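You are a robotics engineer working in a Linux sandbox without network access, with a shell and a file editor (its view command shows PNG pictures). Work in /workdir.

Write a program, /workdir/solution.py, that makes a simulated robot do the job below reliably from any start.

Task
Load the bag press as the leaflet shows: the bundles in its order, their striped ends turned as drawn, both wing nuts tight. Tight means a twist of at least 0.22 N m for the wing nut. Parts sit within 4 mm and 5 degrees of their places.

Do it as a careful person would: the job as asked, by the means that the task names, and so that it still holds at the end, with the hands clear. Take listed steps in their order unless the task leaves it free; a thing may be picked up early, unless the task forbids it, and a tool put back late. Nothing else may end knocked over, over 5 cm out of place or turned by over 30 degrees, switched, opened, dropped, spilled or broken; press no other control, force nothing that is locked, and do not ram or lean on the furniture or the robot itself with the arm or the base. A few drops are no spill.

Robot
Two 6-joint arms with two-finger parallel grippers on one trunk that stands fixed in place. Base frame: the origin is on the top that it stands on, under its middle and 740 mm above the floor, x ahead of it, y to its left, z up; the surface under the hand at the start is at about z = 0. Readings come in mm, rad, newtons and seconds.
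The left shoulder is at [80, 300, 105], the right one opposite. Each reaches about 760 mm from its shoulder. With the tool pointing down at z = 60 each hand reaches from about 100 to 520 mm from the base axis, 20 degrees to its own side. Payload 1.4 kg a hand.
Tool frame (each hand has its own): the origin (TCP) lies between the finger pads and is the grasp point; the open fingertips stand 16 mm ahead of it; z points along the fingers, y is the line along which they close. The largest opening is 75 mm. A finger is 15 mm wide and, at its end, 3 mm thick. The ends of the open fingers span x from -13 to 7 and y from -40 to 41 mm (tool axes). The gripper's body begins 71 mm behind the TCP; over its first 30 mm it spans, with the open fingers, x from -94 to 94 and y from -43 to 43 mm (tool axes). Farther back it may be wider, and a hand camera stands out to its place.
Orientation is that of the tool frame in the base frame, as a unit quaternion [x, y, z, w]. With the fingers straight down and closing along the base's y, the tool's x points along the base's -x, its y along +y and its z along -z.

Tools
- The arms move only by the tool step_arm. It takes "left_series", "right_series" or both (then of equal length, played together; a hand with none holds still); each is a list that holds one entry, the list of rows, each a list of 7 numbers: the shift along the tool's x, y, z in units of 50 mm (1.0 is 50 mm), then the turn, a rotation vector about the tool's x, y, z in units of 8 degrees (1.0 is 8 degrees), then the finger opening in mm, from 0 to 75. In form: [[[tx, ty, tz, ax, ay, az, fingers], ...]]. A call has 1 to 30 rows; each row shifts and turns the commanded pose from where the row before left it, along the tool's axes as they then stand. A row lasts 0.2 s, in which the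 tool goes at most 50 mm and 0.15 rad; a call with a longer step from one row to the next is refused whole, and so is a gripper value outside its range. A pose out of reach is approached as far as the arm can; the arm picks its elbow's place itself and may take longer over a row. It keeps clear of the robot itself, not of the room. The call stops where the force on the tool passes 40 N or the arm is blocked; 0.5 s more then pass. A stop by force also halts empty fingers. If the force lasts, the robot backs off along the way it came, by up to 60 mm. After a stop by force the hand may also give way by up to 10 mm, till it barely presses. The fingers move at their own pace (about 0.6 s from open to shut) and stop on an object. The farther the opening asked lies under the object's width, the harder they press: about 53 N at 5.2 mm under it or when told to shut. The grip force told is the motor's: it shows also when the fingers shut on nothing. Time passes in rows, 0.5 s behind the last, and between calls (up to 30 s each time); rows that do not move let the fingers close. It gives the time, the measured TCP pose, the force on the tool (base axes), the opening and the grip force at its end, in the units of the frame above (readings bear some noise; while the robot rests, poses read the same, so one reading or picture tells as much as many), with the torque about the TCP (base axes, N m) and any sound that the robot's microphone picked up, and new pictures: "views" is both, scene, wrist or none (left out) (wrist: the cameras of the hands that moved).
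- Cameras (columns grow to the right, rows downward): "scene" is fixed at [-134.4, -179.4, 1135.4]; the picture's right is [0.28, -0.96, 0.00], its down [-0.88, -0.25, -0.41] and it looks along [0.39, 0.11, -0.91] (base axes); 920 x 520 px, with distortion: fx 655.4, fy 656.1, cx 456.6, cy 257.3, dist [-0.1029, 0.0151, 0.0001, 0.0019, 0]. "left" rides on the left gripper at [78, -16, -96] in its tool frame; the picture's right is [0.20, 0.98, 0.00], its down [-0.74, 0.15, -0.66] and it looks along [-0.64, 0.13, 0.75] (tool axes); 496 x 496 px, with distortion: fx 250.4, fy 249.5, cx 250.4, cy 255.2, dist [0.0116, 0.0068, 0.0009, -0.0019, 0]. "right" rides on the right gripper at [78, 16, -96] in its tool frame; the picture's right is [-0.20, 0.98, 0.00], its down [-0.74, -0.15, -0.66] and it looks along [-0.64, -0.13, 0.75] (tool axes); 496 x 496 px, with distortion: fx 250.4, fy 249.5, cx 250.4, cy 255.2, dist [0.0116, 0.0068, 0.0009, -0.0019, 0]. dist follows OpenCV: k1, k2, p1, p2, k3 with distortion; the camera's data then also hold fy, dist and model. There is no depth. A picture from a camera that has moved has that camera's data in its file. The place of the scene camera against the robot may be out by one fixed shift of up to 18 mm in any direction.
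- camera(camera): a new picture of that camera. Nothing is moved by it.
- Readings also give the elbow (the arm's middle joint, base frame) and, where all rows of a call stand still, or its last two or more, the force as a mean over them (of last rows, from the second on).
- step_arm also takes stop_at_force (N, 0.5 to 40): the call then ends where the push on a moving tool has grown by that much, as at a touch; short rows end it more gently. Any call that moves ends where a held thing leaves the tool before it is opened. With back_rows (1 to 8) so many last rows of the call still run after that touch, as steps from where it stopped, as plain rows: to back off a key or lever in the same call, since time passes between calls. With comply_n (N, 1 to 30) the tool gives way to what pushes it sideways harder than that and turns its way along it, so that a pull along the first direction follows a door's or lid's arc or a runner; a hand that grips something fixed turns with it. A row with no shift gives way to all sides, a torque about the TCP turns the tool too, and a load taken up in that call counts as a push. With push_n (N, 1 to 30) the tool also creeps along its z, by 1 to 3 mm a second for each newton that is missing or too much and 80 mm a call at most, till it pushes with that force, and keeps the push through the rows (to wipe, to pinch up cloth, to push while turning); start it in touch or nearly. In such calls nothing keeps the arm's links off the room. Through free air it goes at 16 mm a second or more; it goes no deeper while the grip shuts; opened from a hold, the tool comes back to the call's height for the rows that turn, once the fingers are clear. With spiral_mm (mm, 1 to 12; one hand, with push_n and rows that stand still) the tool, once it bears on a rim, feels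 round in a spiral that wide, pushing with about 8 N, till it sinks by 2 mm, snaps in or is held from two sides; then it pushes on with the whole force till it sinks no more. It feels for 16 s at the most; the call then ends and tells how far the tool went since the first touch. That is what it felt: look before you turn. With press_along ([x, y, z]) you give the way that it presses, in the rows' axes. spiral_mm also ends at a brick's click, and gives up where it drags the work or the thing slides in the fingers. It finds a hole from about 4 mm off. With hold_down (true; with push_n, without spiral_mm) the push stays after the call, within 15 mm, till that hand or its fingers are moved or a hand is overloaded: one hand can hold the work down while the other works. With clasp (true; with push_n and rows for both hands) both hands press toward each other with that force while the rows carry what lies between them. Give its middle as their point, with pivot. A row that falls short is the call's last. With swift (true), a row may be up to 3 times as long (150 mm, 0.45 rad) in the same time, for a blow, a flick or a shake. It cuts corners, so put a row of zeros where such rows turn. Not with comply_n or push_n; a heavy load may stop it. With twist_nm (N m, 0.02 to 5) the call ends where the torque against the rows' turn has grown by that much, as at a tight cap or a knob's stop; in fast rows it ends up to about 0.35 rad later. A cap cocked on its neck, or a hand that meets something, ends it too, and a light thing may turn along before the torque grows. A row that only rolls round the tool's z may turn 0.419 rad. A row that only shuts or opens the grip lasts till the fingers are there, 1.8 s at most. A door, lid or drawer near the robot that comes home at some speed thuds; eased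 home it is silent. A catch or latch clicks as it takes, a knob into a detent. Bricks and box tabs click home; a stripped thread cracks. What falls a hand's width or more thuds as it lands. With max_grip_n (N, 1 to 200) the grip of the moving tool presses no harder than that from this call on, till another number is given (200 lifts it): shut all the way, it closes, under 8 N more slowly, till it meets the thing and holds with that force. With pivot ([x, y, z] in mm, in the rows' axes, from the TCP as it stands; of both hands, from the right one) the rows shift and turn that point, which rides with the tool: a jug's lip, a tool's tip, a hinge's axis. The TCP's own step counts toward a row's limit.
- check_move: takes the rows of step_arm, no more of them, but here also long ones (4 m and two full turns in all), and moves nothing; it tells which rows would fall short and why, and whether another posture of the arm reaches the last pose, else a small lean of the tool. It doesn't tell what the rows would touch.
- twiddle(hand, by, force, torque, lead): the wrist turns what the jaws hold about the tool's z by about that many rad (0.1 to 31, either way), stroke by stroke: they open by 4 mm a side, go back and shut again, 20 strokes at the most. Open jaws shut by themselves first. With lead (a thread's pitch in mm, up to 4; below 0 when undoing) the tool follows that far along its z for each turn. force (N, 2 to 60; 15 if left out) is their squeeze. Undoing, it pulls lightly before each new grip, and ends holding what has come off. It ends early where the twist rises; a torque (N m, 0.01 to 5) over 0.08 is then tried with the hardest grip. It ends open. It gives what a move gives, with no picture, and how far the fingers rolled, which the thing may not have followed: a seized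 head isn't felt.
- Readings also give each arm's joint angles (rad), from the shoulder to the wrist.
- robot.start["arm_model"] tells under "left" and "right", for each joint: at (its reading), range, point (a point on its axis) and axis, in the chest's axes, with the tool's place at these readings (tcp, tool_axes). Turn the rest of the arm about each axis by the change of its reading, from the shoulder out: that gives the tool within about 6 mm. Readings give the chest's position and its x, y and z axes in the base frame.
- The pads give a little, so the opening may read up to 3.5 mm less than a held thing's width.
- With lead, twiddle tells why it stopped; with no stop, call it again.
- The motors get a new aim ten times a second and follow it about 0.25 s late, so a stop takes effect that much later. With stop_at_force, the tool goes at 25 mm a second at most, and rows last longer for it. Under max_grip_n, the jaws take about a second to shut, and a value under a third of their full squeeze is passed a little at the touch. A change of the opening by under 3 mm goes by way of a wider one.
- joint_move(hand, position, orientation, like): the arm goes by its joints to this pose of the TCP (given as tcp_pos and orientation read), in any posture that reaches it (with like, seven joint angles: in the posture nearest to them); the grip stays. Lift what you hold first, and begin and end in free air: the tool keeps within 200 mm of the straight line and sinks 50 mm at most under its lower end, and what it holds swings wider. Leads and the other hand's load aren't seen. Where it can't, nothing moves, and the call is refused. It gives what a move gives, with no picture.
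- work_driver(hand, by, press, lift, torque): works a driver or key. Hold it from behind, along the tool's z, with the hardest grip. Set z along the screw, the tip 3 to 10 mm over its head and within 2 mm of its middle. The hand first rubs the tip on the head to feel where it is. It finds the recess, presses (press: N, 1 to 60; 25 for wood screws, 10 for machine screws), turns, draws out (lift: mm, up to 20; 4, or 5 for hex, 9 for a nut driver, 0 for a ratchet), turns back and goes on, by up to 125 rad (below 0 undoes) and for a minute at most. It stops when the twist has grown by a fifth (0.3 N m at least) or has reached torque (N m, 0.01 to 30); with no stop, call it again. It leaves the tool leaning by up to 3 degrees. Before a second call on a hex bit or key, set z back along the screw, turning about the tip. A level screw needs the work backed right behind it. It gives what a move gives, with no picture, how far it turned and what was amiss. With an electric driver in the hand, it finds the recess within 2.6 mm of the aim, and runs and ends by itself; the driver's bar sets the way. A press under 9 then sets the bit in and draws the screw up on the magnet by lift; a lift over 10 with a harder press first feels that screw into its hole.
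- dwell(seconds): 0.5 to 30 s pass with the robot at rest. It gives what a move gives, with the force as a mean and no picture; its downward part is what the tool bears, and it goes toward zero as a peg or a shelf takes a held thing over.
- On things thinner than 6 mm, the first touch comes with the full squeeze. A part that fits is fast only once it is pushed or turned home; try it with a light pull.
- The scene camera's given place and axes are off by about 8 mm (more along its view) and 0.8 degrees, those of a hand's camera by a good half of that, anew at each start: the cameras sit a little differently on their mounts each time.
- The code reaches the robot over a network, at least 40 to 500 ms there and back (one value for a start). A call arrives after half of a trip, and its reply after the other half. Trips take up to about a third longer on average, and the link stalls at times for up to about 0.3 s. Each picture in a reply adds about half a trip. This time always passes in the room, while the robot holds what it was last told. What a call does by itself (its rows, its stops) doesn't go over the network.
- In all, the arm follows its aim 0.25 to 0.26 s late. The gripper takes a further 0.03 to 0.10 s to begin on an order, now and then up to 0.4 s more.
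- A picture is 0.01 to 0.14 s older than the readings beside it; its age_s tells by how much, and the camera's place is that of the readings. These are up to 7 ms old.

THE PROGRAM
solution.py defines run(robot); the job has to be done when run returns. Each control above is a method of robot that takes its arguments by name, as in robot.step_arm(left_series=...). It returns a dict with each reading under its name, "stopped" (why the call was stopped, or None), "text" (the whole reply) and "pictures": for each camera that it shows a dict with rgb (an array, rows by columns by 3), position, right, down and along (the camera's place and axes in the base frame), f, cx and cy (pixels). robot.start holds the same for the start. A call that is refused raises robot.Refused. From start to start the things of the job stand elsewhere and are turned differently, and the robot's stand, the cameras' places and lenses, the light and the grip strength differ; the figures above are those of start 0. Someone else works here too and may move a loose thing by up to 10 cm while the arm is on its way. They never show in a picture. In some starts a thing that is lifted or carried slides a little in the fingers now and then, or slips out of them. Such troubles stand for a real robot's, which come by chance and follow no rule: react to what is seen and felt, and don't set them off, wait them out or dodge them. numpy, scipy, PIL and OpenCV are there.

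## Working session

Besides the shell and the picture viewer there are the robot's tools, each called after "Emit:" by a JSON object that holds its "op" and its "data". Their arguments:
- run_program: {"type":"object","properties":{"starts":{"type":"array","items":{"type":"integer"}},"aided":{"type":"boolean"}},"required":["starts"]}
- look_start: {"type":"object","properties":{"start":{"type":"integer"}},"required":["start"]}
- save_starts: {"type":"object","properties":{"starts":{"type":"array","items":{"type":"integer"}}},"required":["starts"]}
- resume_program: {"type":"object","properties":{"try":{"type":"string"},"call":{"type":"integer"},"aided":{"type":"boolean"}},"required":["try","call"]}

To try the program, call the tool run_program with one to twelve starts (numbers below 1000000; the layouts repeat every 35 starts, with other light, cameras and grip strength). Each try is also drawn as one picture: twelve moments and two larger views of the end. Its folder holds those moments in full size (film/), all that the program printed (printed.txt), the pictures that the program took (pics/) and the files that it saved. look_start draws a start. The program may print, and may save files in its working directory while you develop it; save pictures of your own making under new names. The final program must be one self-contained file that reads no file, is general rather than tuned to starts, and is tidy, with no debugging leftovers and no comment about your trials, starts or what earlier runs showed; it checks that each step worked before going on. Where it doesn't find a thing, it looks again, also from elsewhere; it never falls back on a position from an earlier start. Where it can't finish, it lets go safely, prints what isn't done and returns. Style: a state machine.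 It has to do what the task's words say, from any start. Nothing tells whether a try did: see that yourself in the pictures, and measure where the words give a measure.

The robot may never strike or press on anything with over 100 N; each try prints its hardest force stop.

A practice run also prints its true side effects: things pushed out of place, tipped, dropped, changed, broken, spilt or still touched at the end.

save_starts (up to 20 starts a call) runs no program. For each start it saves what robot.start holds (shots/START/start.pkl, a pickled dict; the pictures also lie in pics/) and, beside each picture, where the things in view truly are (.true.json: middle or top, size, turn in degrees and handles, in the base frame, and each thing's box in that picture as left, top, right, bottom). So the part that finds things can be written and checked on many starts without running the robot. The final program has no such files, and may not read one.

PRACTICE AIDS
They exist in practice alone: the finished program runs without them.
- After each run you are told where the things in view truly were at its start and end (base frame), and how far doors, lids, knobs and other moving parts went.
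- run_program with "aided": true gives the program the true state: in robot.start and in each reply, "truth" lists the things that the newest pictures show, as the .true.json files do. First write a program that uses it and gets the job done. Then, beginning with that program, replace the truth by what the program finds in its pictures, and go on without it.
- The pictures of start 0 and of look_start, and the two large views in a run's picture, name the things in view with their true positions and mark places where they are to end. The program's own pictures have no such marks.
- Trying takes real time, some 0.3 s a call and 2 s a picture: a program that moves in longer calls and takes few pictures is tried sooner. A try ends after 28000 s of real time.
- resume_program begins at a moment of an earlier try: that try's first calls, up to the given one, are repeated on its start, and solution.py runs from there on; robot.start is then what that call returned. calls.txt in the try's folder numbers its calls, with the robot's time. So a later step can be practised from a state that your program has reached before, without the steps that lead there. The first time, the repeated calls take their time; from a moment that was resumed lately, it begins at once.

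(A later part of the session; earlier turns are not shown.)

```bash
cd /workdir && cat src/f_planning.py src/g_arms.py
```

```text
from e_world import *
# ------------------------------------------------------------------------------------------
# Planning: which hand takes a part how, and along which way.
# ------------------------------------------------------------------------------------------

ROOMY, LOAD_MARGIN, LOOSE_JOINT, USABLE = 14., 8., 0.14, 0.2
HOVER, ENTRY, HEADROOM, SPARE, OPEN = 55., ROD_TOP + 7, 32., 12., 75.
TIP_HEIGHT = {'bundle': 5., 'board': 2., 'beam': 4., 'sleeve': 12., 'washer': 1.8, 'nut': 2.5}
HUB_TIPS, WING_TIPS, AROUND_WINGS = 4., 7., 68.
ANY_TURN, HALF_TURN = np.arange(-180, 180, 10) * DEG, np.array([0, np.pi])
SAME_TURNS = {'bundle': np.zeros(1), 'board': HALF_TURN, 'beam': HALF_TURN,
              'sleeve': ANY_TURN, 'washer': ANY_TURN, 'nut': HALF_TURN}
PARKED = {'left': np.array([1.1, -0.3, 1.5, 1.35, 0., 0.]), 'right': np.array([-1.1, -0.3, 1.5, 1.35, 0., 0.])}


def other(side):
    return SIDES[side == 'left']


def grasp(tip_height, tilt, offset=0.):
    """The tool in a part's frame, facing along x, with the fingertips tip_height over the part's underside."""
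    height = tip_height + 16 * np.cos(tilt) + np.maximum(7 * np.sin(tilt), -6 * np.sin(tilt))
    return aim(np.stack([offset - 13 * np.sin(tilt) + np.cos(tilt), 0 * tilt, height], -1), 0., tilt)


def grasps(kind):
    """The ways to hold a part, and what speaks against each."""
    if kind not in LONG:
        turn, tilt = grid([0, -12, 12, -22, 22, 90, 82, 98] if kind == 'nut' else [0], np.arange(-20, 48, 4)).T * DEG
        crosswise = turn > 1
        return (spin(2, turn) @ grasp(TIP_HEIGHT[kind] + 4 * crosswise, tilt),
                0.6 * abs(tilt - 12 * DEG) + abs(wrap(turn, np.pi / 2)) + 0.5 * crosswise)
    turn, tilt, offset = grid(HALF_TURN[:2 if kind == 'bundle' else 1], np.arange(-24, 44, 4) * DEG, np.arange(-45, 62, 5)).T
    return spin(2, turn) @ grasp(TIP_HEIGHT[kind], tilt, offset), 0.3 * abs(tilt) + abs(offset) / 200


def awkward_grasps(kind):
    """Holds that only serve to fetch a part out of a tight spot: askew, off its middle, steep, high or rolled."""
    if kind in LONG:
        turn, tilt, offset, skew = grid(HALF_TURN, np.arange(20, 48, 4) * DEG, np.arange(-45, 46, 15), pair(20 * DEG)).T
        return spin(2, turn) @ flat(offset, 0, skew) @ grasp(TIP_HEIGHT[kind], tilt), 0.3 * tilt + abs(offset) / 200
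    tall = kind == 'sleeve'
    tilt, offset, roll = grid(np.arange(-20, 56, 4) * DEG, (-3.5, 0, 3.5), np.arange(-tall, 1 + tall) * 10 * DEG).T
    return grasp(TIP_HEIGHT[kind] + 7 * tall, tilt, offset) @ spin(0, roll), 0.3 * abs(tilt) + abs(offset) / 20 + abs(roll)


def span(kind, hold):
    """How wide the part is between the fingers."""
    askew = abs(hold[..., 0, 1])
    return np.where((kind == 'nut') & (askew > 0.7), LENGTH[kind], WIDTH[kind] + 8 * (kind in LONG) * (askew > 0.25))


class Space:
    """The room that one arm has while the other is parked.  Postures near those in balked are avoided."""

    def __init__(self, world, side, without=None, balked=()):
        self.side, self.model, self.press = side, world.model(side), world.press
        self.balked = [q for owner, q in balked if owner == side]
        parked = body_of(other(side), world.model(other(side)).frames(PARKED[other(side)]), OPEN)
        self.obstacles = [(None, *item) for item in TRUNK + parked]
        self.obstacles += [(thing, *item) for thing in world.things if thing is not without and not thing.hand for item in thing.bulk()]
        self.middles = np.array([apply(T, solid.middle) for _, T, solid in self.obstacles])
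        self.radii = np.array([solid.radius for _, _, solid in self.obstacles])

    def clearance(self, q, opening, load=None, support=None):
        """The least gap at each posture.  load is a part in the hand.
        support is what the fingertips may come close to, 'table' or 'stack'; without it the arm keeps well over the table."""
        frames = self.model.frames(q)
        body = body_of(self.side, frames, opening)
        tips = [solid for _, solid in FINGER_BULK[:2]] if support else []
        if load:
            body += [(frames[-1] @ inv(load.hold), solid) for solid in BULK[load.kind]]
        gaps = np.full(len(q), 2 * ROOMY)
        for i, (T, solid) in enumerate(body):
            excuse, margin = ROOMY * (solid in tips), LOAD_MARGIN * bool(load and i == len(body) - 1)
            gaps = np.minimum(gaps, apply(T, solid.corners)[..., 2].min(1) + excuse - (0 if support or i == 0 else PRESS_TOP))
            apart = norm(apply(T, solid.middle[None]) - self.middles).min(0) - self.radii - solid.radius
            for k in np.flatnonzero(apart < 2 * ROOMY + margin):
                thing, U, obstacle = self.obstacles[k]
                if thing or i > 0 or norm(U[:3, 3] - FOOT[self.side][:3, 3]) > 1:
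                    kept = margin + (-excuse * (thing.fitted and support == 'stack') if thing else 2)
                    gaps = np.minimum(gaps, separation(T, solid, U, obstacle, 2 * ROOMY + max(kept, 0)) - kept)
            if i > 2:
                gaps = np.minimum(gaps, separation(T, solid, frames[0], LINK_BULK[0], 2 * ROOMY))
        return gaps

    def rate(self, tools, way, opening, support):
        """How well the arm reaches each tool pose along the shifts of way: from 0 (not at all) to 1."""
        q = self.model.joints(way[:, None] @ tools.reshape(-1, 4, 4))
        opening = np.broadcast_to(opening, tools.shape[:-2]).ravel()
        quality = np.minimum(slack(q).min(0) / LOOSE_JOINT, 1)
        for balked in self.balked:
            quality[(sweep(q - balked) < 60).any(0)] = 0
        for postures in q:
            live = quality > USABLE
            if live.any():
                quality[live] = np.minimum(quality[live], self.clearance(postures[live], opening[live], support=support) / ROOMY)
        return np.where(quality > USABLE, quality, 0).reshape(tools.shape[:-2])

    def route(self, start, goal, opening, load=None, leeway=1.):
        """Postures that lead from start to goal, or None.  They come closer to things than either end does by leeway at most."""
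        ends = self.clearance(np.array([start, goal]), opening, load)
        rng = np.random.default_rng(0)
        nodes = np.array([start, goal, *(self.model.upward(q, height)[-1] for q in (start, goal) for height in (15, 35, 70))])
        known = {}

        def free(i, j):
            if (i, j) not in known:
                q = np.linspace(nodes[i], nodes[j], int(sweep(nodes[j] - nodes[i]) / 14) + 2)
                wanted = np.min([ends[k] - leeway + sweep(q - nodes[k]) / (8 * leeway) for k in (0, 1)], 0).clip(max=ROOMY)
                known[i, j] = (self.clearance(q, opening, load) >= wanted).all()
            return known[i, j]

        for spread in (0., 0.15, 0.3, 0.5):
            share = rng.uniform(-0.3, 1.3, (120 if spread else 0, 1)).clip(0, 1)
            extra = start + (goal - start) * share + spread * rng.normal([0, -0.7, -0.7, 0, 0, 0], 1, (len(share), 6))
            extra = extra[slack(extra) > 0.05]
            if len(extra):
                nodes = np.vstack([nodes, extra[self.clearance(extra, opening, load) >= 2 * ROOMY - 1]])
            cost = sweep(nodes[:, None] - nodes) + 60
            for _ in range(60):
                for edge in (edge for edge in known if not known[edge]):
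                    cost[edge] = np.inf
                before, path = dijkstra(cost, indices=0, return_predecessors=True)[1], [1]
                while path[0] > 0:
                    path.insert(0, before[path[0]])
                if path[0] < 0:
                    break
                if all(free(i, j) for i, j in zip(path, path[1:])):
                    return nodes[path[1:]]
        return None

    def way_off(self, part, opening):
        """The sideways shift that frees a part, just gripped, from what lies close beside it."""
        shifts = shift(*np.vstack([[0, 0], circle(6, n=8), circle(12, n=8)]).T)
        poses = shift(z=8) @ shifts @ part.pose
        q = self.model.joints(shift(z=[[0], [HOVER - 8]]) @ poses @ part.hold)
        room = np.min([self.clearance(np.nan_to_num(q[0]), opening, support='stack')]
                      + [separation(poses, BULK[part.kind][0], U, obstacle, 7) for _, U, obstacle in self.obstacles], 0)
        return shifts[np.where(slack(q).min(0) > 0.02, room - norm(shifts[:, :2, 3]) / 5, -np.inf).argmax()]

    def views(self, point, distances):
        """Free postures in which the hand's camera has point in plain sight."""
        yaw, tilt, roll, distance = grid(ANY_TURN[::2], np.arange(-10, 61, 10) * DEG, [-0.3, 0, 0.3], distances).T
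        sight = CAMERA[self.side][:3, 3] + distance[:, None] * [-0.3, 0, 0.954]
        q = self.model.joints(aim(point, yaw, tilt, roll) @ shift(*-sight.T))
        q = q[slack(q) > LOOSE_JOINT]
        q = q[self.clearance(q, OPEN) >= 2 * ROOMY - 1] if len(q) else q
        eyes, free = self.model.camera(q)[:, :3, 3], np.ones(len(q), bool)
        for _, T, solid in self.obstacles:
            if solid.distance(apply(inv(T), point)) > 1:
                free &= ~solid.hides(apply(inv(T), point), apply(inv(T), eyes))
        return q[free]


class Carry:
    """One part's journey: by which hand, held how, to which pose, and whether that is its seat.
    Near the rods' tops the part may be rolled about its length."""

    def __init__(self, space, hold, goal, roll=0., final=True):
        self.side, self.press, self.hold, self.roll, self.final = space.side, space.press, hold, roll, final
        self.place, self.top = (inv(self.press.pose) @ goal, ENTRY) if final else (goal, goal[2, 3] + HOVER)

    @property
    def goal(self):
        return self.press.pose @ self.place if self.final else self.place

    def at(self, heights):
        """The part's poses with its underside at these heights over its goal."""
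        return way_in(self.goal, self.roll, heights) @ self.goal


def way_in(goal, roll, heights):
    """The shifts of goal that bring it to these heights."""
    heights = np.asarray(heights, float)
    rolls = roll * np.clip(1 - (ENTRY - heights) / (6 * abs(roll) / DEG + 1), 0, 1)
    return goal @ shift(z=heights - goal[2, 3]) @ spin(0, rolls) @ inv(goal)


def ways_to_seat(space, kind, seat, holds):
    """For each hold: its quality at the seat and the best carry with it."""
    goals = seat @ spin(2, ANY_TURN if kind == 'nut' else SAME_TURNS[kind])
    middle = max(ENTRY - 48, seat[2, 3])
    heights = np.unique(np.r_[np.linspace(seat[2, 3], middle, 4), np.linspace(middle, ENTRY, 5)])
    best = [(0., None)] * len(holds)
    for roll in np.array([0, 4, -4, 7, -7, 10, -10] if kind in LONG else [0]) * DEG:
        quality = space.rate(goals[:, None] @ holds, way_in(seat, roll, heights), span(kind, holds) + SPARE, 'stack')
        quality *= 1 - 3.5 * abs(roll)
        if kind == 'nut':
            quality = np.minimum(quality, 0.25 + 0.75 * np.min([np.roll(quality, k, 0) for k in range(8)], 0))
        merit = quality + 0.01 * sum(np.roll(quality, k, 0) for k in range(-3, 4)) * (quality > 0)
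        for k, i in enumerate(merit.argmax(0)):
            if quality[i, k] > best[k][0]:
                best[k] = quality[i, k], Carry(space, holds[k], goals[i], roll * np.sign(goals[i, :3, 0] @ seat[:3, 0]))
        if quality.max() > 0.6:
            break
    return best


def ways_to_take(space, kind, places, holds):
    """The quality of each hold on a part at each of places, and the turn of the part's frame that gives it."""
    turns = spin(2, SAME_TURNS[kind][::3 if len(places) > 1 and LENGTH[kind] < 50 else 1])
    quality = space.rate((places[:, None] @ turns)[:, :, None] @ holds, shift(z=[0, HOVER]), span(kind, holds) + SPARE,
                         'stack' if places[0, 2, 3] > 10 else 'table')
    merit = quality + 0.01 * sum(np.roll(quality, k, 1) for k in range(-3, 4)) * (quality > 0)
    return quality.max(1), turns[merit.argmax(1)]


def free_spots(space, kind, is_bare):
    """Poses on the bare table where a part has room all round."""
    yaws = np.arange(0, 360 if kind == 'bundle' else 180 if LENGTH[kind] > 50 else 1, 20) * DEG
    spots = flat(*grid(np.arange(110, 540, 35), np.arange(-560, 561, 35), yaws).T)
    cover = grid(np.linspace(-1, 1, 9) * (LENGTH[kind] / 2 + 12), np.array([-1, 0, 1]) * (WIDTH[kind] / 2 + 15), [0])
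    spots = spots[is_bare(apply(spots, cover)).all(1)]
    for _, U, obstacle in space.obstacles:
        spots = spots[separation(spots, BULK[kind][0], U, obstacle, 21) > 20]
    return spots


def plan_carry(spaces, part, seat, is_bare):
    """The best carry that brings the part to its seat, or else to a spot from where it can go there; or None."""
    holds, faults = grasps(part.kind)
    takes, puts, options = [], [], []
    for side, space in spaces.items():
        (at_start,), (turns,) = ways_to_take(space, part.kind, part.pose[None], holds)
        at_seat = ways_to_seat(space, part.kind, seat, holds)
        for hold, fault, take, turn, (put, carry) in zip(holds, faults, at_start, turns, at_seat):
            if take:
                takes.append((take - 0.3 * fault, side, turn @ hold))
            if put:
                puts.append((put - 0.3 * fault, side, hold))
            if take and put:
                options.append((min(take, put) + 0.3 * put - 0.3 * fault,
                                Carry(space, turn @ hold, carry.goal @ inv(turn), carry.roll * turn[0, 0])))
    if max([score for score, _, _ in takes], default=0) < 0.3:
        holds, faults = awkward_grasps(part.kind)
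        for side, space in spaces.items():
            (at_start,), (turns,) = ways_to_take(space, part.kind, part.pose[None], holds)
            takes += [(take - 0.3 * fault, side, turn @ hold) for hold, fault, take, turn in zip(holds, faults, at_start, turns) if take]
    if takes and puts and max([score for score, _ in options], default=0) < 0.5 * max(score for score, _, _ in puts):
        options += detours(spaces, part, takes, puts, is_bare)
    return max(options, key=lambda option: option[0])[1] if options else None


def detours(spaces, part, takes, puts, is_bare):
    """Carries to a spot on the table, by one of takes, from where one of puts reaches the seat."""
    def best_few(items):
        items = sorted(items, key=lambda item: -item[0])
        return [item for side in SIDES for facing in (-1, 1)
                for item in [item for item in items if item[1] == side and item[2][0, 0] * facing >= 0][:2]]

    spots = free_spots(spaces['left'], part.kind, is_bare)
    onward = np.zeros(len(spots))
    for score, side, hold in best_few(puts) if len(spots) else []:
        onward = np.maximum(onward, ways_to_take(spaces[side], part.kind, spots, hold[None])[0][:, 0] * score)
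    spots, onward, options = spots[onward > 0], onward[onward > 0], []
    for score, side, hold in best_few(takes) if len(spots) else []:
        (quality, turns) = (array[:, 0] for array in ways_to_take(spaces[side], part.kind, spots, hold[None]))
        merit = quality * onward * score - norm(spots[:, :2, 3] - part.pose[:2, 3]) / 5000
        k = np.where(quality > 0, merit, -1).argmax()
        if quality[k]:
            options.append((0.5 * merit[k], Carry(spaces[side], hold, spots[k] @ turns[k], final=False)))
    return options


def plan_strokes(spaces, nut):
    """How to turn a nut on its rod the farthest at a time: the hand, its tilt, and its least and greatest yaw."""
    yaws, tilts, best = np.arange(-180, 180, 5) * DEG, np.arange(2, 46, 3) * DEG, (0,)
    tools = flat(*nut.pose[:2, 3], yaws, NUT_HOME) @ grasp(HUB_TIPS + 0 * tilts, tilts)[:, None]
    way = shift(z=[0, nut.pose[2, 3] - NUT_HOME + WING_TIPS - HUB_TIPS])
    for side, space in spaces.items():
        free = np.minimum(*(space.rate(tools, way, opening, 'stack') for opening in (WIDTH['nut'], AROUND_WINGS))) > 0.45
        for (tilt, row), first in itertools.product(zip(tilts, free), range(len(yaws))):
            count = np.argmin(np.r_[np.roll(row, -first), False])
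            if count > best[0]:
                best = count, side, tilt, yaws[first], yaws[first] + (count - 1) * 5 * DEG
    return best[1:] if best[0] > 12 else None


from f_planning import *
# ------------------------------------------------------------------------------------------
# Moving an arm.
# ------------------------------------------------------------------------------------------

FRICTION_LAG = np.array([4, 8, 8, 10, 8, 10]) / 1000
ROW_UNITS = np.repeat([50., 8 * DEG], 3)


class Setback(Exception):
    """Something did not go as planned."""


class Arm:
    """Moves one hand to true poses.  The rows are steps from the last command, so that command is tracked here."""

    def __init__(self, job, side):
        self.job, self.side = job, side
        self.command, self.opening = self.joints, self.reading('gripper_width')

    def reading(self, name):
        return self.job.reply[f'{self.side}_{name}']

    @property
    def joints(self):
        return read_joints(self.job.reply, self.side)

    @property
    def model(self):
        return self.job.world.model(self.side)

    @property
    def tool(self):
        return self.model.tool(self.joints)

    @property
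    def load(self):
        return next((part for part in self.job.world.parts if part.hand == self.side), None)

    def run(self, postures, **options):
        """Pass through the postures, each in as few rows as may be.  Only a twist that was asked for may stop the call."""
        if not slack(np.array(postures)).min() > -0.01:
            raise Setback('a pose is out of reach')
        path = [self.command]
        for goal in postures:
            fine = links(np.linspace(path[-1], goal, 11))[-1]
            steps = inv(fine[:-1]) @ fine[1:]
            speed = np.maximum(norm(steps[:, :3, 3]) / 44, Rotation.from_matrix(steps[:, :3, :3]).magnitude() / 0.135)
            path += [*np.linspace(path[-1], goal, int(10 * speed.max()) + 2)[1:]]
        poses = links(np.array(path))[-1]
        rows = [(untwist(step) / ROW_UNITS).tolist() + [self.opening] for step in inv(poses[:-1]) @ poses[1:]]
        for first in range(0, len(rows), 30):
            reply = self.job.note(self.job.robot.step_arm(**{self.side + '_series': [rows[first:first + 30]]}, **options))
            if reply['stopped']:
                break
        self.command = path[-1]
        if reply['stopped'] or np.greater(gap(poses[-1], links(self.joints)[-1]), (25, 0.2)).any():
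            self.command = self.joints
            if not (reply['stopped'] and 'twist_nm' in options):
                raise Setback(reply['stopped'] or 'the arm fell short')
        return reply

    def relax(self):
        """In free air the command lies no farther from the joints than their friction allows."""
        self.command = np.clip(self.command, self.joints - FRICTION_LAG, self.joints + FRICTION_LAG)

    def grip(self, opening):
        if opening != self.opening:
            self.opening = float(opening)
            self.run([self.command] * 4)

    def swing(self, *route):
        """Go straight by the joints from posture to posture, pausing at each."""
        self.relax()
        self.run(np.repeat(route, 2, 0))

    def travel(self, goal):
        """Go to the posture goal, round whatever is in the way."""
        if not slack(goal) > 0:
            raise Setback('a pose is out of reach')
        space = Space(self.job.world, self.side)
        for leeway in (1., 4.):
            route = space.route(self.joints, goal, self.reading('gripper_width'), self.load, leeway)
            if route is not None:
                return self.swing(*route)
        raise Setback('there is no free way')

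    def line(self, *poses, step=15., **options):
        """Go straight from pose to pose."""
        self.relax()
        poses = [self.model.tool(self.command), *poses]
        self.run(self.model.joints(np.vstack([between(A, B, step) for A, B in zip(poses, poses[1:])])), **options)

    def rise(self, height):
        self.relax()
        self.run(self.model.upward(self.command, max(height, 0)))

    def creep(self, poses, within=0.5):
        """Come to the first pose and go on through the others, making up at each for the joints' lag."""
        self.relax()
        goals = self.model.joints(poses)
        for _ in range(6):
            if gap(self.tool, poses[0])[0] < within:
                break
            self.nudge(goals[0] - self.joints)
        for before, goal in zip(goals, goals[1:]):
            self.nudge(goal - before + 0.6 * (before - self.joints))

    def nudge(self, change):
        rows = int(np.nan_to_num(sweep(change)) / 6) + 1
        self.run(np.linspace(self.command, self.command + change, rows + 1)[[*range(1, rows + 1), rows]])

    def shove(self, motions, **options):
        """Apply each of motions, given in the base frame, to the command as it stands, whatever the hand presses on."""
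        return self.run(self.model.joints(motions @ self.model.tool(self.command)), **options)
```

```bash
cd /workdir && sed -n 1,300p src/h_job.py
```

```text
from g_arms import *
# ------------------------------------------------------------------------------------------
# The job, as a state machine: each state is a method that returns the next state.
# ------------------------------------------------------------------------------------------

SURVEY_POINTS = [(330, 60), (330, 220), (450, 120), (380, 420), (330, -80), (200, 100), (180, 420)]
DRAWN_BANDS = np.array([(-51., 227.), (152., 234.), (-51., 153.)])
HOPS = np.vstack([[0, 0], circle(1.2, n=6), circle(2.2, n=10)])
TIGHT_READING = 0.65
ON_STACK, NUDGED = np.array([1, 1, 0.3, 0.003, 0.003, 0.01]), np.array([2, 2, 0, 0, 0, 0.02])
PATIENCE = collections.defaultdict(lambda: 16, survey=4, search=7, recover=10, regrip=80, stroke=80)


def read_panel(world, shot, near):
    """The colour of the bundle drawn about at near, and whether its stripe is on the right; None if that is not plain."""
    def points(middles, along, across):
        places = middles[:, None] + grid(along, across) @ [[1, -0.165], [0.4, 1]]
        return apply(inv(world.camera(shot)) @ world.leaflet.pose, on_leaflet(places))

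    def ink(middles, along, across=(-1, 1)):
        return np.log(shot.colour(shot.project(points(middles, along, across))) + 4)

    middles = near + grid(*[np.arange(-22, 23)] * 2)
    paper = ink(middles, np.outer((1, -1), (8, 10, 12, 14)).ravel()).mean(1)
    flank = ink(middles, np.outer((1, -1), (9, 13, 17, 21)).ravel(), [-6.5]).mean(1) - paper
    band = ink(middles, (-3, 0, 3)).mean(1) - paper
    best = (np.ptp(band, axis=1) - flank.mean(1)).argmax()
    middle, band = middles[[best]], band[best] - band[best].mean()
    hues = np.array([(red, 0, blue) for red, blue, _ in (TONES[colour][0] for colour in COLOURS)])
    match = unit(hues - hues.mean(1, keepdims=True)) @ band
    left, right = (np.percentile((ink(middle, sign * np.arange(15, 23))[0] - paper[best]) @ unit(band), 85) for sign in (-1, 1))
    if (flank[best].mean() < -0.5 and match.max() > 0.15 and max(left, right) > 0.04 + 2 * abs(min(left, right))
            and not world.hidden(shot, points(middle, np.arange(-24, 25, 4), [0])[0]).any()):
        return COLOURS[match.argmax()], right > left
    return None


class Step:
    """One part to be fitted: its name and its seat in the press's frame, whose x runs to the right."""

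    def __init__(self, name, seat):
        self.name, self.seat = name, seat

    def __str__(self):
        x = self.seat[0, 3]
        return f'fit the {"right " if x > 0 else "left " if x < 0 else ""}{self.name}'


class Job:
    def __init__(self, robot):
        self.robot, self.world = robot, World()
        self.note(robot.start)
        self.arms = {side: Arm(self, side) for side in SIDES}
        self.arm = self.arms['left']
        self.steps = self.part = self.carry = self.origin = self.last_seen = self.attempt = self.offset = None
        self.axis = self.tilt = self.yaw = self.yaw_start = self.yaw_end = None
        self.shots, self.viewed, self.balked, self.to_tighten = [], [], [], []
        self.visits = collections.Counter()

    def run(self):
        """Pass from state to state.  Within one step of the job, no state is entered more often than PATIENCE allows."""
        state = self.begin
        while state:
            name = state.__name__
            self.visits[name] += 1
            try:
                state = state() if self.visits[name] <= PATIENCE[name] else self.give_up()
            except (Setback, self.robot.Refused) as trouble:
                print(f'Setback in {name}: {trouble}')
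                state = self.recover

    # What several states need.

    def note(self, reply):
        self.reply = reply
        self.world.follow({side: read_joints(reply, side) for side in SIDES})
        return reply

    @property
    def seat(self):
        return self.world.press.pose @ self.steps[0].seat

    def spaces(self, without=None):
        return {side: Space(self.world, side, without, self.balked) for side in SIDES}

    def balk(self):
        """Do not come at the part in the same way again."""
        if self.attempt:
            self.balked.append(self.attempt)
        self.attempt = None

    def park(self, side):
        if sweep(self.arms[side].joints - PARKED[side]) > 25:
            self.arms[side].travel(PARKED[side])

    def use(self, side):
        self.park(other(side))
        self.arm = self.arms[side]

    def shoot(self, camera):
        return Shot(self.robot.camera(camera=camera)['pictures'][camera], camera, self.reply)

    def look(self, thing, scene=False):
        """Learn from new pictures.  Loose parts that they do not show where expected are looked for."""
        world, shots = self.world, [self.shoot(camera) for camera in [self.arm.side] + ['scene'] * scene]
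        if thing.hand and not world.find_in_fingers(shots[0], thing) and thing.long and self.carry.final:
            raise Setback(f'the {thing} lies askew in the fingers')
        loose = [part for part in world.parts if not (part.hand or part.fitted or part.pose is None)]
        for part in loose:
            world.doubt(part, 0.1 * NUDGED)
        sightings = [world.see(shot) for shot in shots]
        for part in loose:
            own = [sighting[part] for sighting in sightings]
            if not any(sighting.confirmed for sighting in own) and (part is thing or any(sighting.refuted for sighting in own)):
                world.doubt(part, 2 * NUDGED)
                if not any(world.see(shot, [part])[part].likely for shot in shots):
                    part.lose()
                    world.find(shots, part)

    def peer_at(self, point, distances, merit, sides=SIDES):
        """A hand's picture of point, from a new view that merit(tools, sights) rates well; None if there is none."""
        options = []
        for side in sides:
            space = Space(self.world, side)
            q = space.views(point, distances)
            novelty = np.min([np.full(len(q), 500.)] + [norm(q - old) * 300 for owner, old in self.viewed if owner == side], 0)
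            merits = novelty + merit(space.model.tool(q), unit(point - space.model.camera(q)[:, :3, 3]))
            options += [(value, side, posture) for value, posture in zip(merits, q) if value > 0]
        if not options:
            return None
        _, side, posture = max(options, key=lambda option: option[0])
        self.viewed.append((side, posture))
        self.use(side)
        self.arm.grip(OPEN)
        self.arm.travel(posture)
        return self.shoot(side)

    def is_bare(self, points):
        """Which points of the table some picture has shown empty."""
        bare = np.zeros(points.shape[:-1], bool)
        for shot in self.shots:
            seen = apply(inv(self.world.camera(shot)), points)
            bare |= shot.shows(seen) & (shot.tone(shot.project(seen)) == TONE['table'])
        return bare

    def find_missing(self, shots):
        for thing in self.world.things:
            if thing.pose is None:
                self.world.find(shots, thing)
        self.note(self.reply)

    # Getting to know the table and the leaflet.

    def begin(self):
        """Lift both hands and swing them aside."""
        for side, arm in self.arms.items():
            arm.swing(np.r_[arm.joints[0], PARKED[side][1:]], PARKED[side])
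        return self.survey

    def survey(self):
        """Find the things, and learn each arm's errors from pictures taken high over the table."""
        def high_up(tools, sights):
            return np.where((tools[:, 2, 3] > 225) & (tools[:, 0, 3] < 400), -400 * sights[:, 2], -np.inf)

        world = self.world = World()
        self.shots, self.viewed = [self.shoot('scene')], []
        self.find_missing(self.shots)
        votes = dict.fromkeys(world.things, 0)
        for side, sign in zip(SIDES, (1, -1)):
            shots = [self.peer_at(np.array([x, sign * y, 0.]), range(350, 651, 50), high_up, [side]) for x, y in SURVEY_POINTS]
            shots = [shot for shot in shots if shot]
            self.park(side)
            world.find_mount(shots)
            sightings = [item for shot in shots for item in world.see(shot).items() if item[1].length > 20]
            for thing, sighting in sightings:
                votes[thing] += sighting.confirmed - sighting.refuted
            if sum(sighting.confirmed for _, sighting in sightings) < max(10, 0.6 * len(sightings)):
                raise Setback(f'the {side} camera does not agree with the rest')
            self.shots += shots
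        for thing in world.things:
            if votes[thing] < 0:
                thing.pose = None
        self.find_missing(self.shots)
        if world.press.pose is None or world.leaflet.pose is None:
            raise Setback('the press or the leaflet is not in sight')
        if world.press.pose[:2, 1] @ world.press.pose[:2, 3] < 0:
            world.turn_round(world.press)
        return self.calibrate

    def calibrate(self):
        """Learn each arm's errors more closely, in postures like those of the work."""
        def low_down(tools, sights):
            return np.where(tools[:, 2, 3] > 100, -500 * tools[:, 2, 2] - 300, -np.inf)

        for side in reversed(SIDES):
            own = sorted((part.pose[:3, 3] for part in self.world.parts if part.pose is not None),
                         key=lambda point: norm(point - apply(FOOT[side], [350, 0, 0])))
            for point in [*own[:2], *apply(self.world.press.pose, [(x, 0, PRESS_TOP) for x in (-ROD_X, 0, ROD_X)])]:
                if shot := self.peer_at(point, (220, 270, 320), low_down, [side]):
                    self.world.see(shot)
                    self.find_missing([shot])
                    self.shots.append(shot)
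        return self.read_leaflet

    def read_leaflet(self):
        """Read off the order of the bundles and the side of each stripe, and list the steps."""
        leaflet, layers = self.world.leaflet, []
        facing = leaflet.pose[:3, :3] @ [np.sin(60 * DEG), 0, -np.cos(60 * DEG)]
        for band in DRAWN_BANDS:
            for _ in range(4):
                shot = self.peer_at(apply(leaflet.pose, on_leaflet(band)), (230, 280, 330),
                                    lambda tools, sights: 1500 * (sights @ facing - 0.5))
                if shot and (reading := read_panel(self.world, shot, band)):
                    layers.append(reading)
                    break
        if sorted(colour for colour, _ in layers) != sorted(COLOURS):
            raise Setback('the leaflet cannot be made out')
        print('The leaflet shows:', ', '.join(f'{colour} striped to the {SIDES[int(right)]}' for colour, right in layers))
        self.steps, z = [], PRESS_TOP
        for (colour, right), cover in zip(layers, ('board', 'board', 'beam')):
            self.steps += [Step(f'{colour} bundle', flat(0, 0, 0 if right else np.pi, z)), Step(cover, shift(z=z + HEIGHT['bundle']))]
            z += HEIGHT['bundle'] + HEIGHT[cover]
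        for kind, z in (('sleeve', z), ('washer', z + HEIGHT['sleeve']), ('nut', NUT_START)):
            self.steps += [Step(kind, shift(x, 0, z)) for x in pair(ROD_X)]
        return self.next_step

    def search(self):
        """Look for the part that is needed: from above with the arms out of the way, then from elsewhere with the hands."""
        def learn(shot):
            self.world.see(shot)
            self.find_missing([shot])
            if self.part and self.part.pose is None and self.part.kind == 'bundle':
                self.world.find([shot], self.part, self.seat[2, 3])

        for side in (self.arm.side, other(self.arm.side)):
            self.park(side)
        learn(self.shoot('scene'))
        points = [np.array([x, sign * y, 0.]) for x, y in SURVEY_POINTS for sign in (1, -1)]
        near = self.seat[:3, 3] if self.last_seen is None else self.last_seen
        for point in sorted([near * [1, 1, 0]] * 2 + points, key=lambda point: norm(point - near)):
            if not self.candidates() and (shot := self.peer_at(point, (250, 330, 410), lambda tools, sights: -600 * sights[:, 2])):
                learn(shot)
        return self.plan

    # Bringing a part to its seat.

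    def candidates(self):
        """The parts that could serve for the present step, the nearest first."""
        parts = [part for part in self.world.parts if str(part) == self.steps[0].name and not part.fitted and part.pose is not None]
        return sorted(parts, key=lambda part: norm(part.pose[:2, 3] - self.seat[:2, 3]))

    def next_step(self):
        self.visits.clear()
        self.balked, self.viewed = [], []
        self.part = self.last_seen = self.attempt = None
        return self.plan if self.steps else self.reach_nut if self.to_tighten else self.finish

    def plan(self):
        """Choose the part, the hand and the hold, with a free way there and on to the goal."""
        if not self.candidates():
            return self.search
        if self.visits['plan'] > 4:
            self.balk()
        for part in self.candidates():
            for _ in range(5):
                spaces = self.spaces(part)
                carry = plan_carry(spaces, part, self.seat, self.is_bare)
                if carry is None:
                    break
                space, width = spaces[carry.side], span(part.kind, carry.hold)
                start, goal = space.model.joints(np.array([shift(z=HOVER) @ part.pose, carry.at(carry.top)]) @ carry.hold)
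                part.hold, self.attempt = carry.hold, (carry.side, start)
                if space.route(start, space.model.upward(goal, HEADROOM)[-1], width, part) is not None:
                    self.part, self.carry, self.last_seen = part, carry, part.pose[:3, 3]
                    return self.approach
                self.balk()
        self.balked = []
        raise Setback(f'no hand can fetch the {self.steps[0].name}')

    def approach(self):
        """Hover over the part and make sure that it still lies where it was seen."""
        part, carry = self.part, self.carry
        self.use(carry.side)
        self.arm.grip(span(part.kind, carry.hold) + SPARE)
        self.arm.travel(self.attempt[1])
        return self.descend if self.all_as_it_was(scene=part.long) else self.plan

    def all_as_it_was(self, scene=False):
        """Look whether the part, and what lies about it, is still where the plan had it."""
        part = self.part
        before = {thing: thing.pose for thing in self.world.parts
                  if thing.pose is not None and norm(thing.pose[:3, 3] - part.pose[:3, 3]) < 250}
        self.world.doubt(part, NUDGED * [1, 1, 1, 1, 1, 1 if part.long else 4])
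        self.look(part, scene)
        return all(thing.pose is not None and norm(thing.pose[:3, 3] - was[:3, 3]) < 5 for thing, was in before.items()) and (
            part.round or gap(part.pose, before[part])[1] < 3 * DEG)

    def descend(self):
        """Bring the fingertips down to just over the part, then beside it, looking each time."""
        arm, part, hold = self.arm, self.part, self.carry.hold
```

```bash
cd /workdir && sed -n 301,600p src/h_job.py
```

```text
        over = HEIGHT[part.kind] - TIP_HEIGHT[part.kind] + 5
        hover = arm.tool
        arm.line(shift(z=over + 8) @ part.pose @ hold, shift(z=over) @ part.pose @ hold)
        if self.all_as_it_was():
            goal = part.pose @ hold
            arm.creep(shift(z=[over, over / 2, 3, 0]) @ goal, within=1.2)
            if gap(arm.tool, goal)[0] > 3:
                raise Setback('the hand does not get down to the part')
            if self.all_as_it_was():
                return self.take
        arm.line(shift(z=hover[2, 3] - arm.tool[2, 3]) @ arm.tool)
        return self.plan

    def grips(self, hold):
        width, kind = self.arm.reading('gripper_width'), self.part.kind
        return (WIDTH[kind] if self.part.long else span(kind, hold)) - 6 < width < span(kind, hold) + 3

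    def take(self):
        """Shut the fingers on the part and lift it, away from whatever it may touch."""
        arm, part = self.arm, self.part
        arm.grip(0)
        if not self.grips(self.carry.hold):
            raise Setback('the fingers missed the part')
        self.world.pinch(part, arm.side)
        self.origin = Space(self.world, arm.side).way_off(part, span(part.kind, part.hold)) @ part.pose
        self.visits['bring'] = 0
        arm.line(*shift(z=[8, HOVER]) @ self.origin @ part.hold)
        self.look(part, scene=part.long)
        return self.bring

    def way(self, heights):
        """The tool's poses that hold the part at these heights over its goal."""
        return self.offset @ self.carry.at(heights) @ self.part.hold

    def bring(self):
        """Carry the part to over its goal, as it now lies in the fingers; if it will not do so, back to where it lay."""
        arm, part, hold = self.arm, self.part, self.part.hold
        space, carry = Space(self.world, arm.side), self.carry
        if carry.final:
            (_, carry), = ways_to_seat(space, part.kind, self.seat, hold[None])
        if carry is None or self.visits['bring'] > 3:
            carry = Carry(space, hold, self.origin, final=False)
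        self.carry, self.offset = carry, np.eye(4)
        arm.travel(arm.model.upward(arm.model.joints(self.way(carry.top)), HEADROOM * carry.final)[-1])
        self.look(part, scene=part.long)
        if not carry.final:
            return self.lower
        if np.greater(gap(hold, part.hold), (4, 2.5 * DEG)).any():
            return self.bring
        arm.swing(arm.model.joints(self.way(carry.top)))
        if part.kind == 'bundle':
            return self.lower
        self.look(part, scene=part.long)
        return self.thread

    def press_down(self, z):
        """Command the part down to the height z, whatever it meets on the way."""
        tools = self.way(np.linspace(self.part.pose[2, 3], z, 5))
        self.arm.shove(tools[[1, 2, 3, 4, 4]] @ inv(tools[0]))

    def sinks(self, depth):
        """Press the part to depth under the rods' tops.  Returns whether each of its holes follows."""
        part = self.part
        self.press_down(ROD_TOP - depth)
        self.look(part, scene=part.long)
        return apply(part.pose, [(x * part.long, 0, 0) for x in pair(ROD_X)])[:, 2].max() < ROD_TOP - 0.37 * depth

    def thread(self):
        """Feel the part onto the rods: where it stands on their tops, lift it and try a little aside."""
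        arm, part = self.arm, self.part
        for hop in HOPS * (1.6 if part.long else 1):
            self.offset = shift(*hop)
            tools = self.way([ENTRY, ROD_TOP + 4, ROD_TOP + 2.5, ROD_TOP + 1])
            arm.line(tools[0], step=5)
            arm.creep(tools)
            if self.sinks(6) and (part.kind == 'nut' or self.sinks(14)):
                return self.start_nut if part.kind == 'nut' else self.lower
        self.visits['bring'] += 3
        raise Setback(f'the {part} does not go onto the rods')

    def lower(self):
        """Bring the part down onto what is to bear it."""
        arm, part, carry = self.arm, self.part, self.carry
        z, aimed = carry.goal[2, 3], part.kind == 'bundle' and carry.final
        if part.pose[2, 3] > z + 12:
            heights = np.linspace(min(part.pose[2, 3], carry.top), z + (20 if aimed else 8), 6)[1:]
            arm.line(*self.way(heights), step=12, stop_at_force=20)
        if aimed:
            self.look(part, scene=True)
            arm.line(self.way(z + 8), step=6)
            arm.creep(self.way(z + np.array([8, 5, 2, -0.5])))
        else:
            self.press_down(z - 1)
        if carry.final and abs(part.pose[2, 3] - z) > 3:
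            raise Setback(f'the {part} does not come to rest at its height')
        return self.release

    def release(self):
        """Let go and rise."""
        arm, part, carry = self.arm, self.part, self.carry
        z, width = carry.goal[2, 3], span(part.kind, part.hold)
        tools = self.way(np.linspace(z, min(carry.top, z + 90), 5)[1:])
        self.world.place(part, flat(*part.pose[:2, 3], yaw_of(part.pose), z), ON_STACK)
        part.fitted, self.attempt = carry.final, None
        arm.grip(width + SPARE)
        arm.line(*tools, step=25)
        self.look(part, scene=part.long)
        return self.inspect if carry.final else self.plan

    def inspect(self):
        """End the step.  What no rod holds, or was not felt onto one, is first checked from the side."""
        part, along = self.part, self.seat[:3, 0]
        if part.kind == 'bundle' or not part.fitted:
            for _ in range(3):
                shot = self.peer_at(apply(part.pose, [0, 0, HEIGHT[part.kind] + 3]), (190, 230, 270),
                                    lambda tools, sights: 1500 * (0.5 - abs(sights @ along)), [self.arm.side])
                self.world.doubt(part, NUDGED)
                if self.world.see(shot := shot or self.shoot('scene'))[part].confirmed:
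                    break
            else:
                part.lose()
            part.fitted = part.pose is not None and (
                part.kind != 'bundle' or np.less(gap(part.pose, self.seat), (2.5, 3 * DEG)).all())
            if not part.fitted:
                return self.search if part.pose is None else self.plan
        if part.kind == 'nut':
            self.to_tighten = [part] + self.to_tighten + [part] * len(self.to_tighten)
        self.steps.pop(0)
        return self.next_step

    # The nuts.

    def start_nut(self):
        """Give the nut its first turn with the hand that brought it."""
        nut, opening = self.part, span('nut', self.part.hold) + SPARE
        self.axis, angles = self.seat[:2, 3], -np.arange(1, 21) * 6 * DEG
        free = Space(self.world, self.arm.side).rate(self.screwing(angles) @ self.arm.tool, shift(z=[0, 5]), opening, 'stack') > 0
        nut.fitted = True
        if count := np.argmin(np.r_[free, False]):
            self.arm.shove(self.screwing(angles[:count]), twist_nm=0.35)
        self.let_go_of_nut(opening)
        self.arm.rise(15)
        return self.inspect

    def screwing(self, angles):
        """The motions of the nut along its thread."""
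        return flat(*self.axis, angles, LEAD * angles / (2 * np.pi)) @ shift(*-self.axis)

    def let_go_of_nut(self, opening):
        nut = self.part
        self.world.place(nut, flat(*self.axis, yaw_of(nut.pose), np.clip(nut.pose[2, 3], NUT_HOME, NUT_START)), ON_STACK * [0.3, 0.3, 1, 1, 1, 15])
        self.arm.grip(opening)

    def nut_grasp(self, yaws):
        """The tool round the nut at yaws: low on the hub, or higher on the wings' tips where these lie across."""
        across = abs(wrap(yaws - yaw_of(self.part.pose), np.pi)) > 45 * DEG
        return flat(*self.axis, yaws, self.part.pose[2, 3]) @ grasp(np.where(across, WING_TIPS, HUB_TIPS), self.tilt + 0 * yaws)

    def reach_nut(self):
        """Bring the hand that turns the nut best down round it, open."""
        nut = self.part = self.to_tighten[0]
        rods = apply(self.world.press.pose, [(x, 0, 0) for x in pair(ROD_X)])[:, :2]
        self.axis = rods[norm(rods - nut.pose[:2, 3]).argmin()]
        strokes = plan_strokes(self.spaces(nut), nut)
        if strokes is None:
            self.balked = []
            raise Setback('no hand can turn the nut')
        side, self.tilt, self.yaw_end, self.yaw_start = strokes
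        self.use(side)
        self.arm.grip(AROUND_WINGS)
        self.yaw = (self.yaw_start + self.yaw_end) / 2
        tool = self.nut_grasp(np.array(self.yaw))
        self.attempt = side, self.arm.model.upward(self.arm.model.joints(tool), 15)[-1]
        self.arm.travel(self.attempt[1])
        self.arm.line(tool, step=6)
        return self.regrip

    def regrip(self):
        """See how the wings stand, swing back as far as a grip on the hub or on the wings' tips allows, and shut."""
        arm, nut = self.arm, self.part
        self.look(nut)
        yaws = np.arange(self.yaw_start, self.yaw_end, -DEG)
        askew = abs(wrap(yaws - yaw_of(nut.pose), np.pi))
        yaw = yaws[((askew < 20 * DEG) | (askew > 83 * DEG)).argmax()]
        tools = self.nut_grasp(np.linspace(self.yaw, yaw, int(abs(yaw - self.yaw) / 0.125) + 2)[1:])
        arm.relax()
        arm.run(arm.model.joints(tools))
        arm.relax()
        self.yaw = yaw
        arm.grip(0)
        if not self.grips(inv(nut.pose) @ tools[-1]):
            self.world.doubt(nut, [0, 0, 0, 0, 0, 0.4])
            raise Setback('the fingers missed the nut')
        self.world.place(nut, nut.pose, ON_STACK, arm.side)
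        return self.stroke

    def turn_nut(self, angles, **options):
        before = self.arm.tool
        reply = self.arm.shove(self.screwing(angles), **options)
        self.yaw += yaw_of(self.arm.tool @ inv(before))
        return reply

    def stroke(self):
        """Turn the nut clockwise as far as the arm reaches, or till the twist rises."""
        rows = int((self.yaw - self.yaw_end) / (6 * DEG)) + 1
        if self.turn_nut(np.linspace(0, self.yaw_end - self.yaw, rows + 1)[1:], twist_nm=0.35)['stopped']:
            return self.tighten
        self.let_go_of_nut(AROUND_WINGS)
        return self.regrip

    def tighten(self):
        """Go on in small steps till the twist is well over what is asked, and let go without turning back."""
        arm, nut = self.arm, self.part
        while arm.reading('ft_torque')[2] < TIGHT_READING and self.yaw > self.yaw_end:
            self.turn_nut(np.array([-1, -2, -2]) * DEG)
        tight = arm.reading('ft_torque')[2] >= TIGHT_READING
        self.let_go_of_nut(AROUND_WINGS)
        if not tight:
            return self.regrip
        self.look(nut)
        if nut.pose[2, 3] > NUT_HOME + 2:
            raise Setback('the nut sticks before it is down')
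        arm.rise(15)
        self.to_tighten.pop(0)
        return self.next_step

    # Trouble and the end.

    def get_clear(self):
        """Open the fingers, if they are shut, and rise."""
        arm, part = self.arm, self.part
        if arm.opening == 0:
            arm.grip(span(part.kind, self.carry.hold) + SPARE if self.steps else AROUND_WINGS)
        arm.rise(min(HOVER, 260 - arm.tool[2, 3]))

    def recover(self):
        """Get clear, work out where the part is, and take up the step again."""
        arm, part = self.arm, self.part
        self.note(self.robot.dwell(seconds=1))
        if arm.load and not part.fitted and self.grips(part.hold):
            arm.rise(self.carry.top - part.pose[2, 3])
            return self.bring
        if arm.load and part.fitted:
            self.let_go_of_nut(0)
        if arm.load:
            self.last_seen, seat = part.pose[:3, 3], self.seat
            if norm(self.last_seen[:2] - seat[:2, 3]) < 30:
                self.world.place(part, flat(*seat[:2, 3], yaw_of(part.pose), seat[2, 3]), ON_STACK * [2, 2, 1, 1, 1, 5])
                self.get_clear()
                return self.inspect
            part.lose()
        else:
            self.balk()
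        self.get_clear()
        if not self.steps:
            return self.begin if self.steps is None else self.next_step if part is None else self.reach_nut
        if part and part.fitted:
            return self.inspect
        if part:
            part.lose()
        return self.search

    def give_up(self):
        """Set down what is held, get clear as far as may be, and say what is left undone."""
        def set_down():
            if (part := self.arm.load) and not part.fitted:
                self.arm.line(shift(z=-part.pose[2, 3]) @ self.arm.tool, stop_at_force=10)

        def leave():
            if self.arm.load:
                self.arm.load.lose()
            self.park(self.arm.side)

        for move in (set_down, self.get_clear, leave):
            with contextlib.suppress(Setback, self.robot.Refused):
                move()
        print('Not done:', 'the whole job' if self.steps is None else ', '.join([*map(str, self.steps), 'tighten the nuts']))

    def finish(self):
        for side in (self.arm.side, other(self.arm.side)):
            self.park(side)
        print('The press is loaded and both nuts are tight.')


def run(robot):
    Job(robot).run()
```

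```bash
cd /workdir && cat dev/t_find.py && cat dev/replay.py && cat dev/z_debug.py
```

```text
from replay import *
import copy
EXTRA={'034_start2':(52,56),'034_start3':(-29,57)}
res=collections.Counter(); notes=[]
for r in sys.argv[1:]:
    d=rundir(r); snap=sorted(glob.glob(d+'/s0*.pkl'))[0]; upto=int(snap[-8:-4])
    for f in sorted(glob.glob(d+'/w*.pkl'))[::2]:
        n=int(f[-8:-4])
        if n>upto: break
        _,sh=load(r,n)
        def fresh():
            w=world_of(pickle.load(open(snap,'rb'))); w.follow(sh.joints)
            for t in w.parts:
                if t.kind=='sleeve' and t.pose is None and r in EXTRA: w.place(t,w.press.pose@shift(*EXTRA[r]),ON_TABLE*[.01,.01,1,1,1,1])
            return w
        S=fresh().see(sh); S=list(S.values())
        for k in (1,4,9,10,11,12,13,14):
            w=fresh(); t=w.things[k]; P=t.pose
            if P is None or not S[k].confirmed or (k<9 and n%3): continue
            t.pose=None; ok=w.find([sh],t); key=t.kind if k<13 or not(r in EXTRA and norm(apply(inv(w.press.pose),P[:3,3])[:2]-EXTRA[r])<5) else 'tight'
            res[key,'miss' if not ok else 'ok' if norm(t.pose[:3,3]-P[:3,3])<6 else 'WRONG']+=1
        for k in (9,11,13):
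            w=fresh(); t=w.things[k]
            if any(x.pose is None for x in w.parts if x.kind==t.kind): continue
            x=Thing(t.kind); j=w.things.index(w.things[8]); w.block[x]=w.block[w.things[j]]; old=w.things[j]; w.things[j]=x
            if old.pose is not None: w.block[old]=w.block[x]; w.things.append(old)
            if w.find([sh],x): res[t.kind,'PHANTOM']+=1; notes.append((r[-3:],n,t.kind,x.pose[:2,3].round().tolist()))
print(sorted(res.items())); print(notes[:12])
from vt import *
from h_job import *
import glob
def rundir(r): return sorted(glob.glob(f"/workdir/runs/{r}*"),key=len)[0] if not r.startswith('/') else r
def world_of(d):
    w=World(); w.errors,w.cov,w.joints=d['errors'],d['cov'],d['joints']
    for t,x in zip(w.things,d['things']): t.pose,t.hand,t.hold,t.fitted=x
    return w
def picfile(r,n):
    cams=[int(l.split()[0]) for l in open(f'{r}/calls.txt') if l.split()[-1]=='camera']
    files=sorted((f for f in glob.glob(f'{r}/pics/*.png') if '/000_' not in f),key=lambda f:int(f.split('/')[-1].split('_')[0]))
    return files[len(files)-len(cams)+cams.index(n)]
def load(r,n):
    r=rundir(r); d=pickle.load(open(f'{r}/w{n:04d}.pkl','rb')); c=d['camera']; f=picfile(r,n); assert c in f,(c,f)
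    p=json.load(open(f[:-3]+'json')); p['rgb']=cv2.imread(f)[...,::-1]
    import d_pictures; old=d_pictures.read_joints; d_pictures.read_joints=lambda reply,side:d['sj'][side]
    sh=Shot(p,c,{k+'_gripper_width':v for k,v in d['so'].items()}); d_pictures.read_joints=old
    return world_of(d),sh


# ---- development harness ----
import time, pickle, traceback, builtins
np.set_printoptions(precision=1, suppress=True, linewidth=200)
OUT = open('out.txt', 'w'); TRUTH = {}; LAST = [0]; RESUME = None; COUNT = [0]; SHOWN = []
KIND = {'press board': 'board', 'top beam': 'beam', 'spacer sleeve': 'sleeve', 'thick washer': 'washer', 'wing nut': 'nut', 'blotting paper ream': 'ream'}
def say(*a): builtins.print(*a, file=OUT, flush=True)
def print(*a):
    say('PRINT', *a)
    if not str(a[0]).startswith('The leaflet shows: orange striped to the right, purple striped to the left, pink striped to the right'): builtins.print(*a)
def overlay(w, shot):
    im = (255 * (np.clip(shot.rgb[..., ::-1], 0, 255) / 255) ** .8).astype(np.uint8).copy()
    th = [t for t in w.things if t.pose is not None]
    if th:
        z = np.zeros(len(w.cov)); o, p, a, t = w.outlines(shot, th, z)
        if len(o):
            for u in shot.project(apply(w.in_view(shot, th, z)[o], p[:, None])[:, 0]): cv2.circle(im, tuple((u * 8).round().astype(int).tolist()), 5, (0, 0, 255), -1, cv2.LINE_AA, 3)
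    return im
_note, _see, _find, _shoot, _run = Job.note, World.see, World.find, Job.shoot, Arm.run
def note(s, r):
    return _note(s, r)
class Counted:
    def __init__(s, robot): s.robot, s.start, s.Refused = robot, robot.start, robot.Refused; COUNT[0] = 1
    def __getattr__(s, name):
        def f(**kw):
            COUNT[0] += 1; r = getattr(s.robot, name)(**kw)
            if name != 'camera': LAST[0] = COUNT[0] - 1
            if r.get('truth') and r.get('pictures'): TRUTH[name == 'camera' and kw['camera']] = TRUTH['now'] = r['truth']
            return r
        return f
def shoot(s, camera):
    x = _shoot(s, camera); x.n = COUNT[0] - 1; dump(s.world, x); return x
def dump(w, shot): pickle.dump(dict(world_state(w), camera=shot.camera, sj=shot.joints, so=shot.opening), open(f'w{shot.n:04d}.pkl', 'wb'))
def see(w, shot, things=None):
    if things is None: dump(w, shot)
    before = {t: (t.hold if t.hand else t.pose) for t in w.things}; g = _see(w, shot, things)
    if things is None:
        o = []
        for t, a in g.items():
            if a.length > 20 and (not a.confirmed or t is JOB[0].part) and t.edge_noise < 1:
                o.append(f'{str(t)[:3]}{"!" if a.refuted else "" if a.confirmed else "?"}({a.length:.0f},{a.found:.2f},{a.bare:.2f})')
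        t = JOB[0].part; d = ''
        if t and before.get(t) is not None and t.pose is not None:
            d = untwist(before[t] @ inv(t.hold) if t.hand else inv(before[t]) @ t.pose) * [1, 1, 1, 57, 57, 57]
            d = f'{d} sd {np.sqrt(np.diag(w.cov)[w.block[t]].clip(0)) * [1, 1, 1, 57, 57, 57]}'
        say('   see', shot.n, shot.camera, sum(a.confirmed for a in g.values()), *o, d)
        cv2.imwrite(f'v{shot.n:04d}.jpg', overlay(w, shot))
    return g
_fif = World.find_in_fingers
def fif(w, shot, t):
    h = t.hold; ok = _fif(w, shot, t); d = untwist(h @ inv(t.hold)) * [1, 1, 1, 57, 57, 57]
    if not ok or abs(d).max() > 1e-6: say('   SLID' if ok else '   UNSEEN', shot.n, d)
    return ok
World.find_in_fingers = fif
def find(w, shots, t, *a):
    ok = _find(w, shots, t, *a)
    if not ok or JOB[0].steps: say('   find', t, len(shots), t.pose[:2, 3] if ok else None)
    return ok
def arun(a, postures, **kw):
    try: return _run(a, postures, **kw)
    finally:
        r = a.job.reply; t = a.load
        say('     .', COUNT[0] - 1, a.side[0], len(postures), 'at', (t.pose if t else a.tool)[:3, 3], 'lag', a.tool[:3, 3] - a.model.tool(np.array(postures[-1]))[:3, 3], 'F', np.array(a.reading('force')), 'Mz', a.reading('ft_torque')[2], 'w', a.reading('gripper_width'), r['stopped'] or '')
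Job.note, World.see, World.find, Job.shoot, Arm.run = note, see, find, shoot, arun
def rel(job, t):
    """the part in the press frame: estimated, and true if aided"""
    e = untwist(inv(job.world.press.pose) @ t.pose) * [1, 1, 1, 57, 57, 57]
    c = [x for x in TRUTH.get('now', []) if KIND.get(x['name'], x['name']) == str(t)]
    c = min(c, key=lambda x: norm(np.array(x['centre']) - t.pose[:3, 3])) if c else None
    return f'{t} {t.pose[:3, 3]} rel {e}' + (f' true {c["centre"]} {c["yaw"]} {c["tilt"]} {c["foot_top_z"][0]}' if c else '')
def traced(name, f):
    def g(s):
        t = s.part
        say(name.upper(), COUNT[0] - 1, 't', s.reply['t'], 'cpu %.0f' % time.process_time(), rel(s, t) if t and t.pose is not None else '')
        if name == 'approach': c = s.carry; say('   carry', c.side, c.final, untwist(inv(DOWN) @ c.hold) * [1, 1, 1, 57, 57, 57], c.goal[:3, 3], 'roll %.0f' % (c.roll / DEG))
        if name == 'next_step': snapshot(s, name)
        return f(s)
    g.__name__ = name; return g
def world_state(w):
    return dict(errors=w.errors.copy(), cov=w.cov.copy(), joints=dict(w.joints), things=[(t.pose, t.hand, t.hold, t.fitted) for t in w.things])
def snapshot(s, name):
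    pickle.dump(dict(world_state(s.world), state=name, steps=[(x.name, x.seat) for x in s.steps], tight=[s.world.things.index(t) for t in s.to_tighten], side=s.arm.side,
                     arms={k: (a.command, a.opening) for k, a in s.arms.items()}), open(f's{LAST[0]:04d}.pkl', 'wb'))
def restore(s, d):
    w = s.world; w.errors, w.cov, w.joints = d['errors'], d['cov'], d['joints']
    for t, x in zip(w.things, d['things']): t.pose, t.hand, t.hold, t.fitted = x
    s.steps = [Step(*x) for x in d['steps']]; s.to_tighten = [w.things[k] for k in d['tight']]; s.arm = s.arms[d['side']]
    for k, a in s.arms.items(): a.command, a.opening = d['arms'][k]
    s.shots = [s.shoot('scene')]; s.begin = s.next_step
for _n in 'begin survey calibrate read_leaflet search next_step plan approach descend take bring thread lower release inspect start_nut reach_nut regrip stroke tighten recover give_up finish'.split():
    if hasattr(Job, _n): setattr(Job, _n, traced(_n, getattr(Job, _n)))
JOB = []
def run(robot):
    JOB.append(Job(Counted(robot)))
    try:
        if RESUME:
            import base64, zlib
            COUNT[0] = RESUME[0] + 1; restore(JOB[0], pickle.loads(zlib.decompress(base64.b64decode(RESUME[1]))))
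        JOB[0].run()
    except Exception:
        say(traceback.format_exc()); builtins.print('CRASH', traceback.format_exc()[-300:])
    builtins.print('t', JOB[0].reply['t'], 'cpu %.0f' % time.process_time())
```

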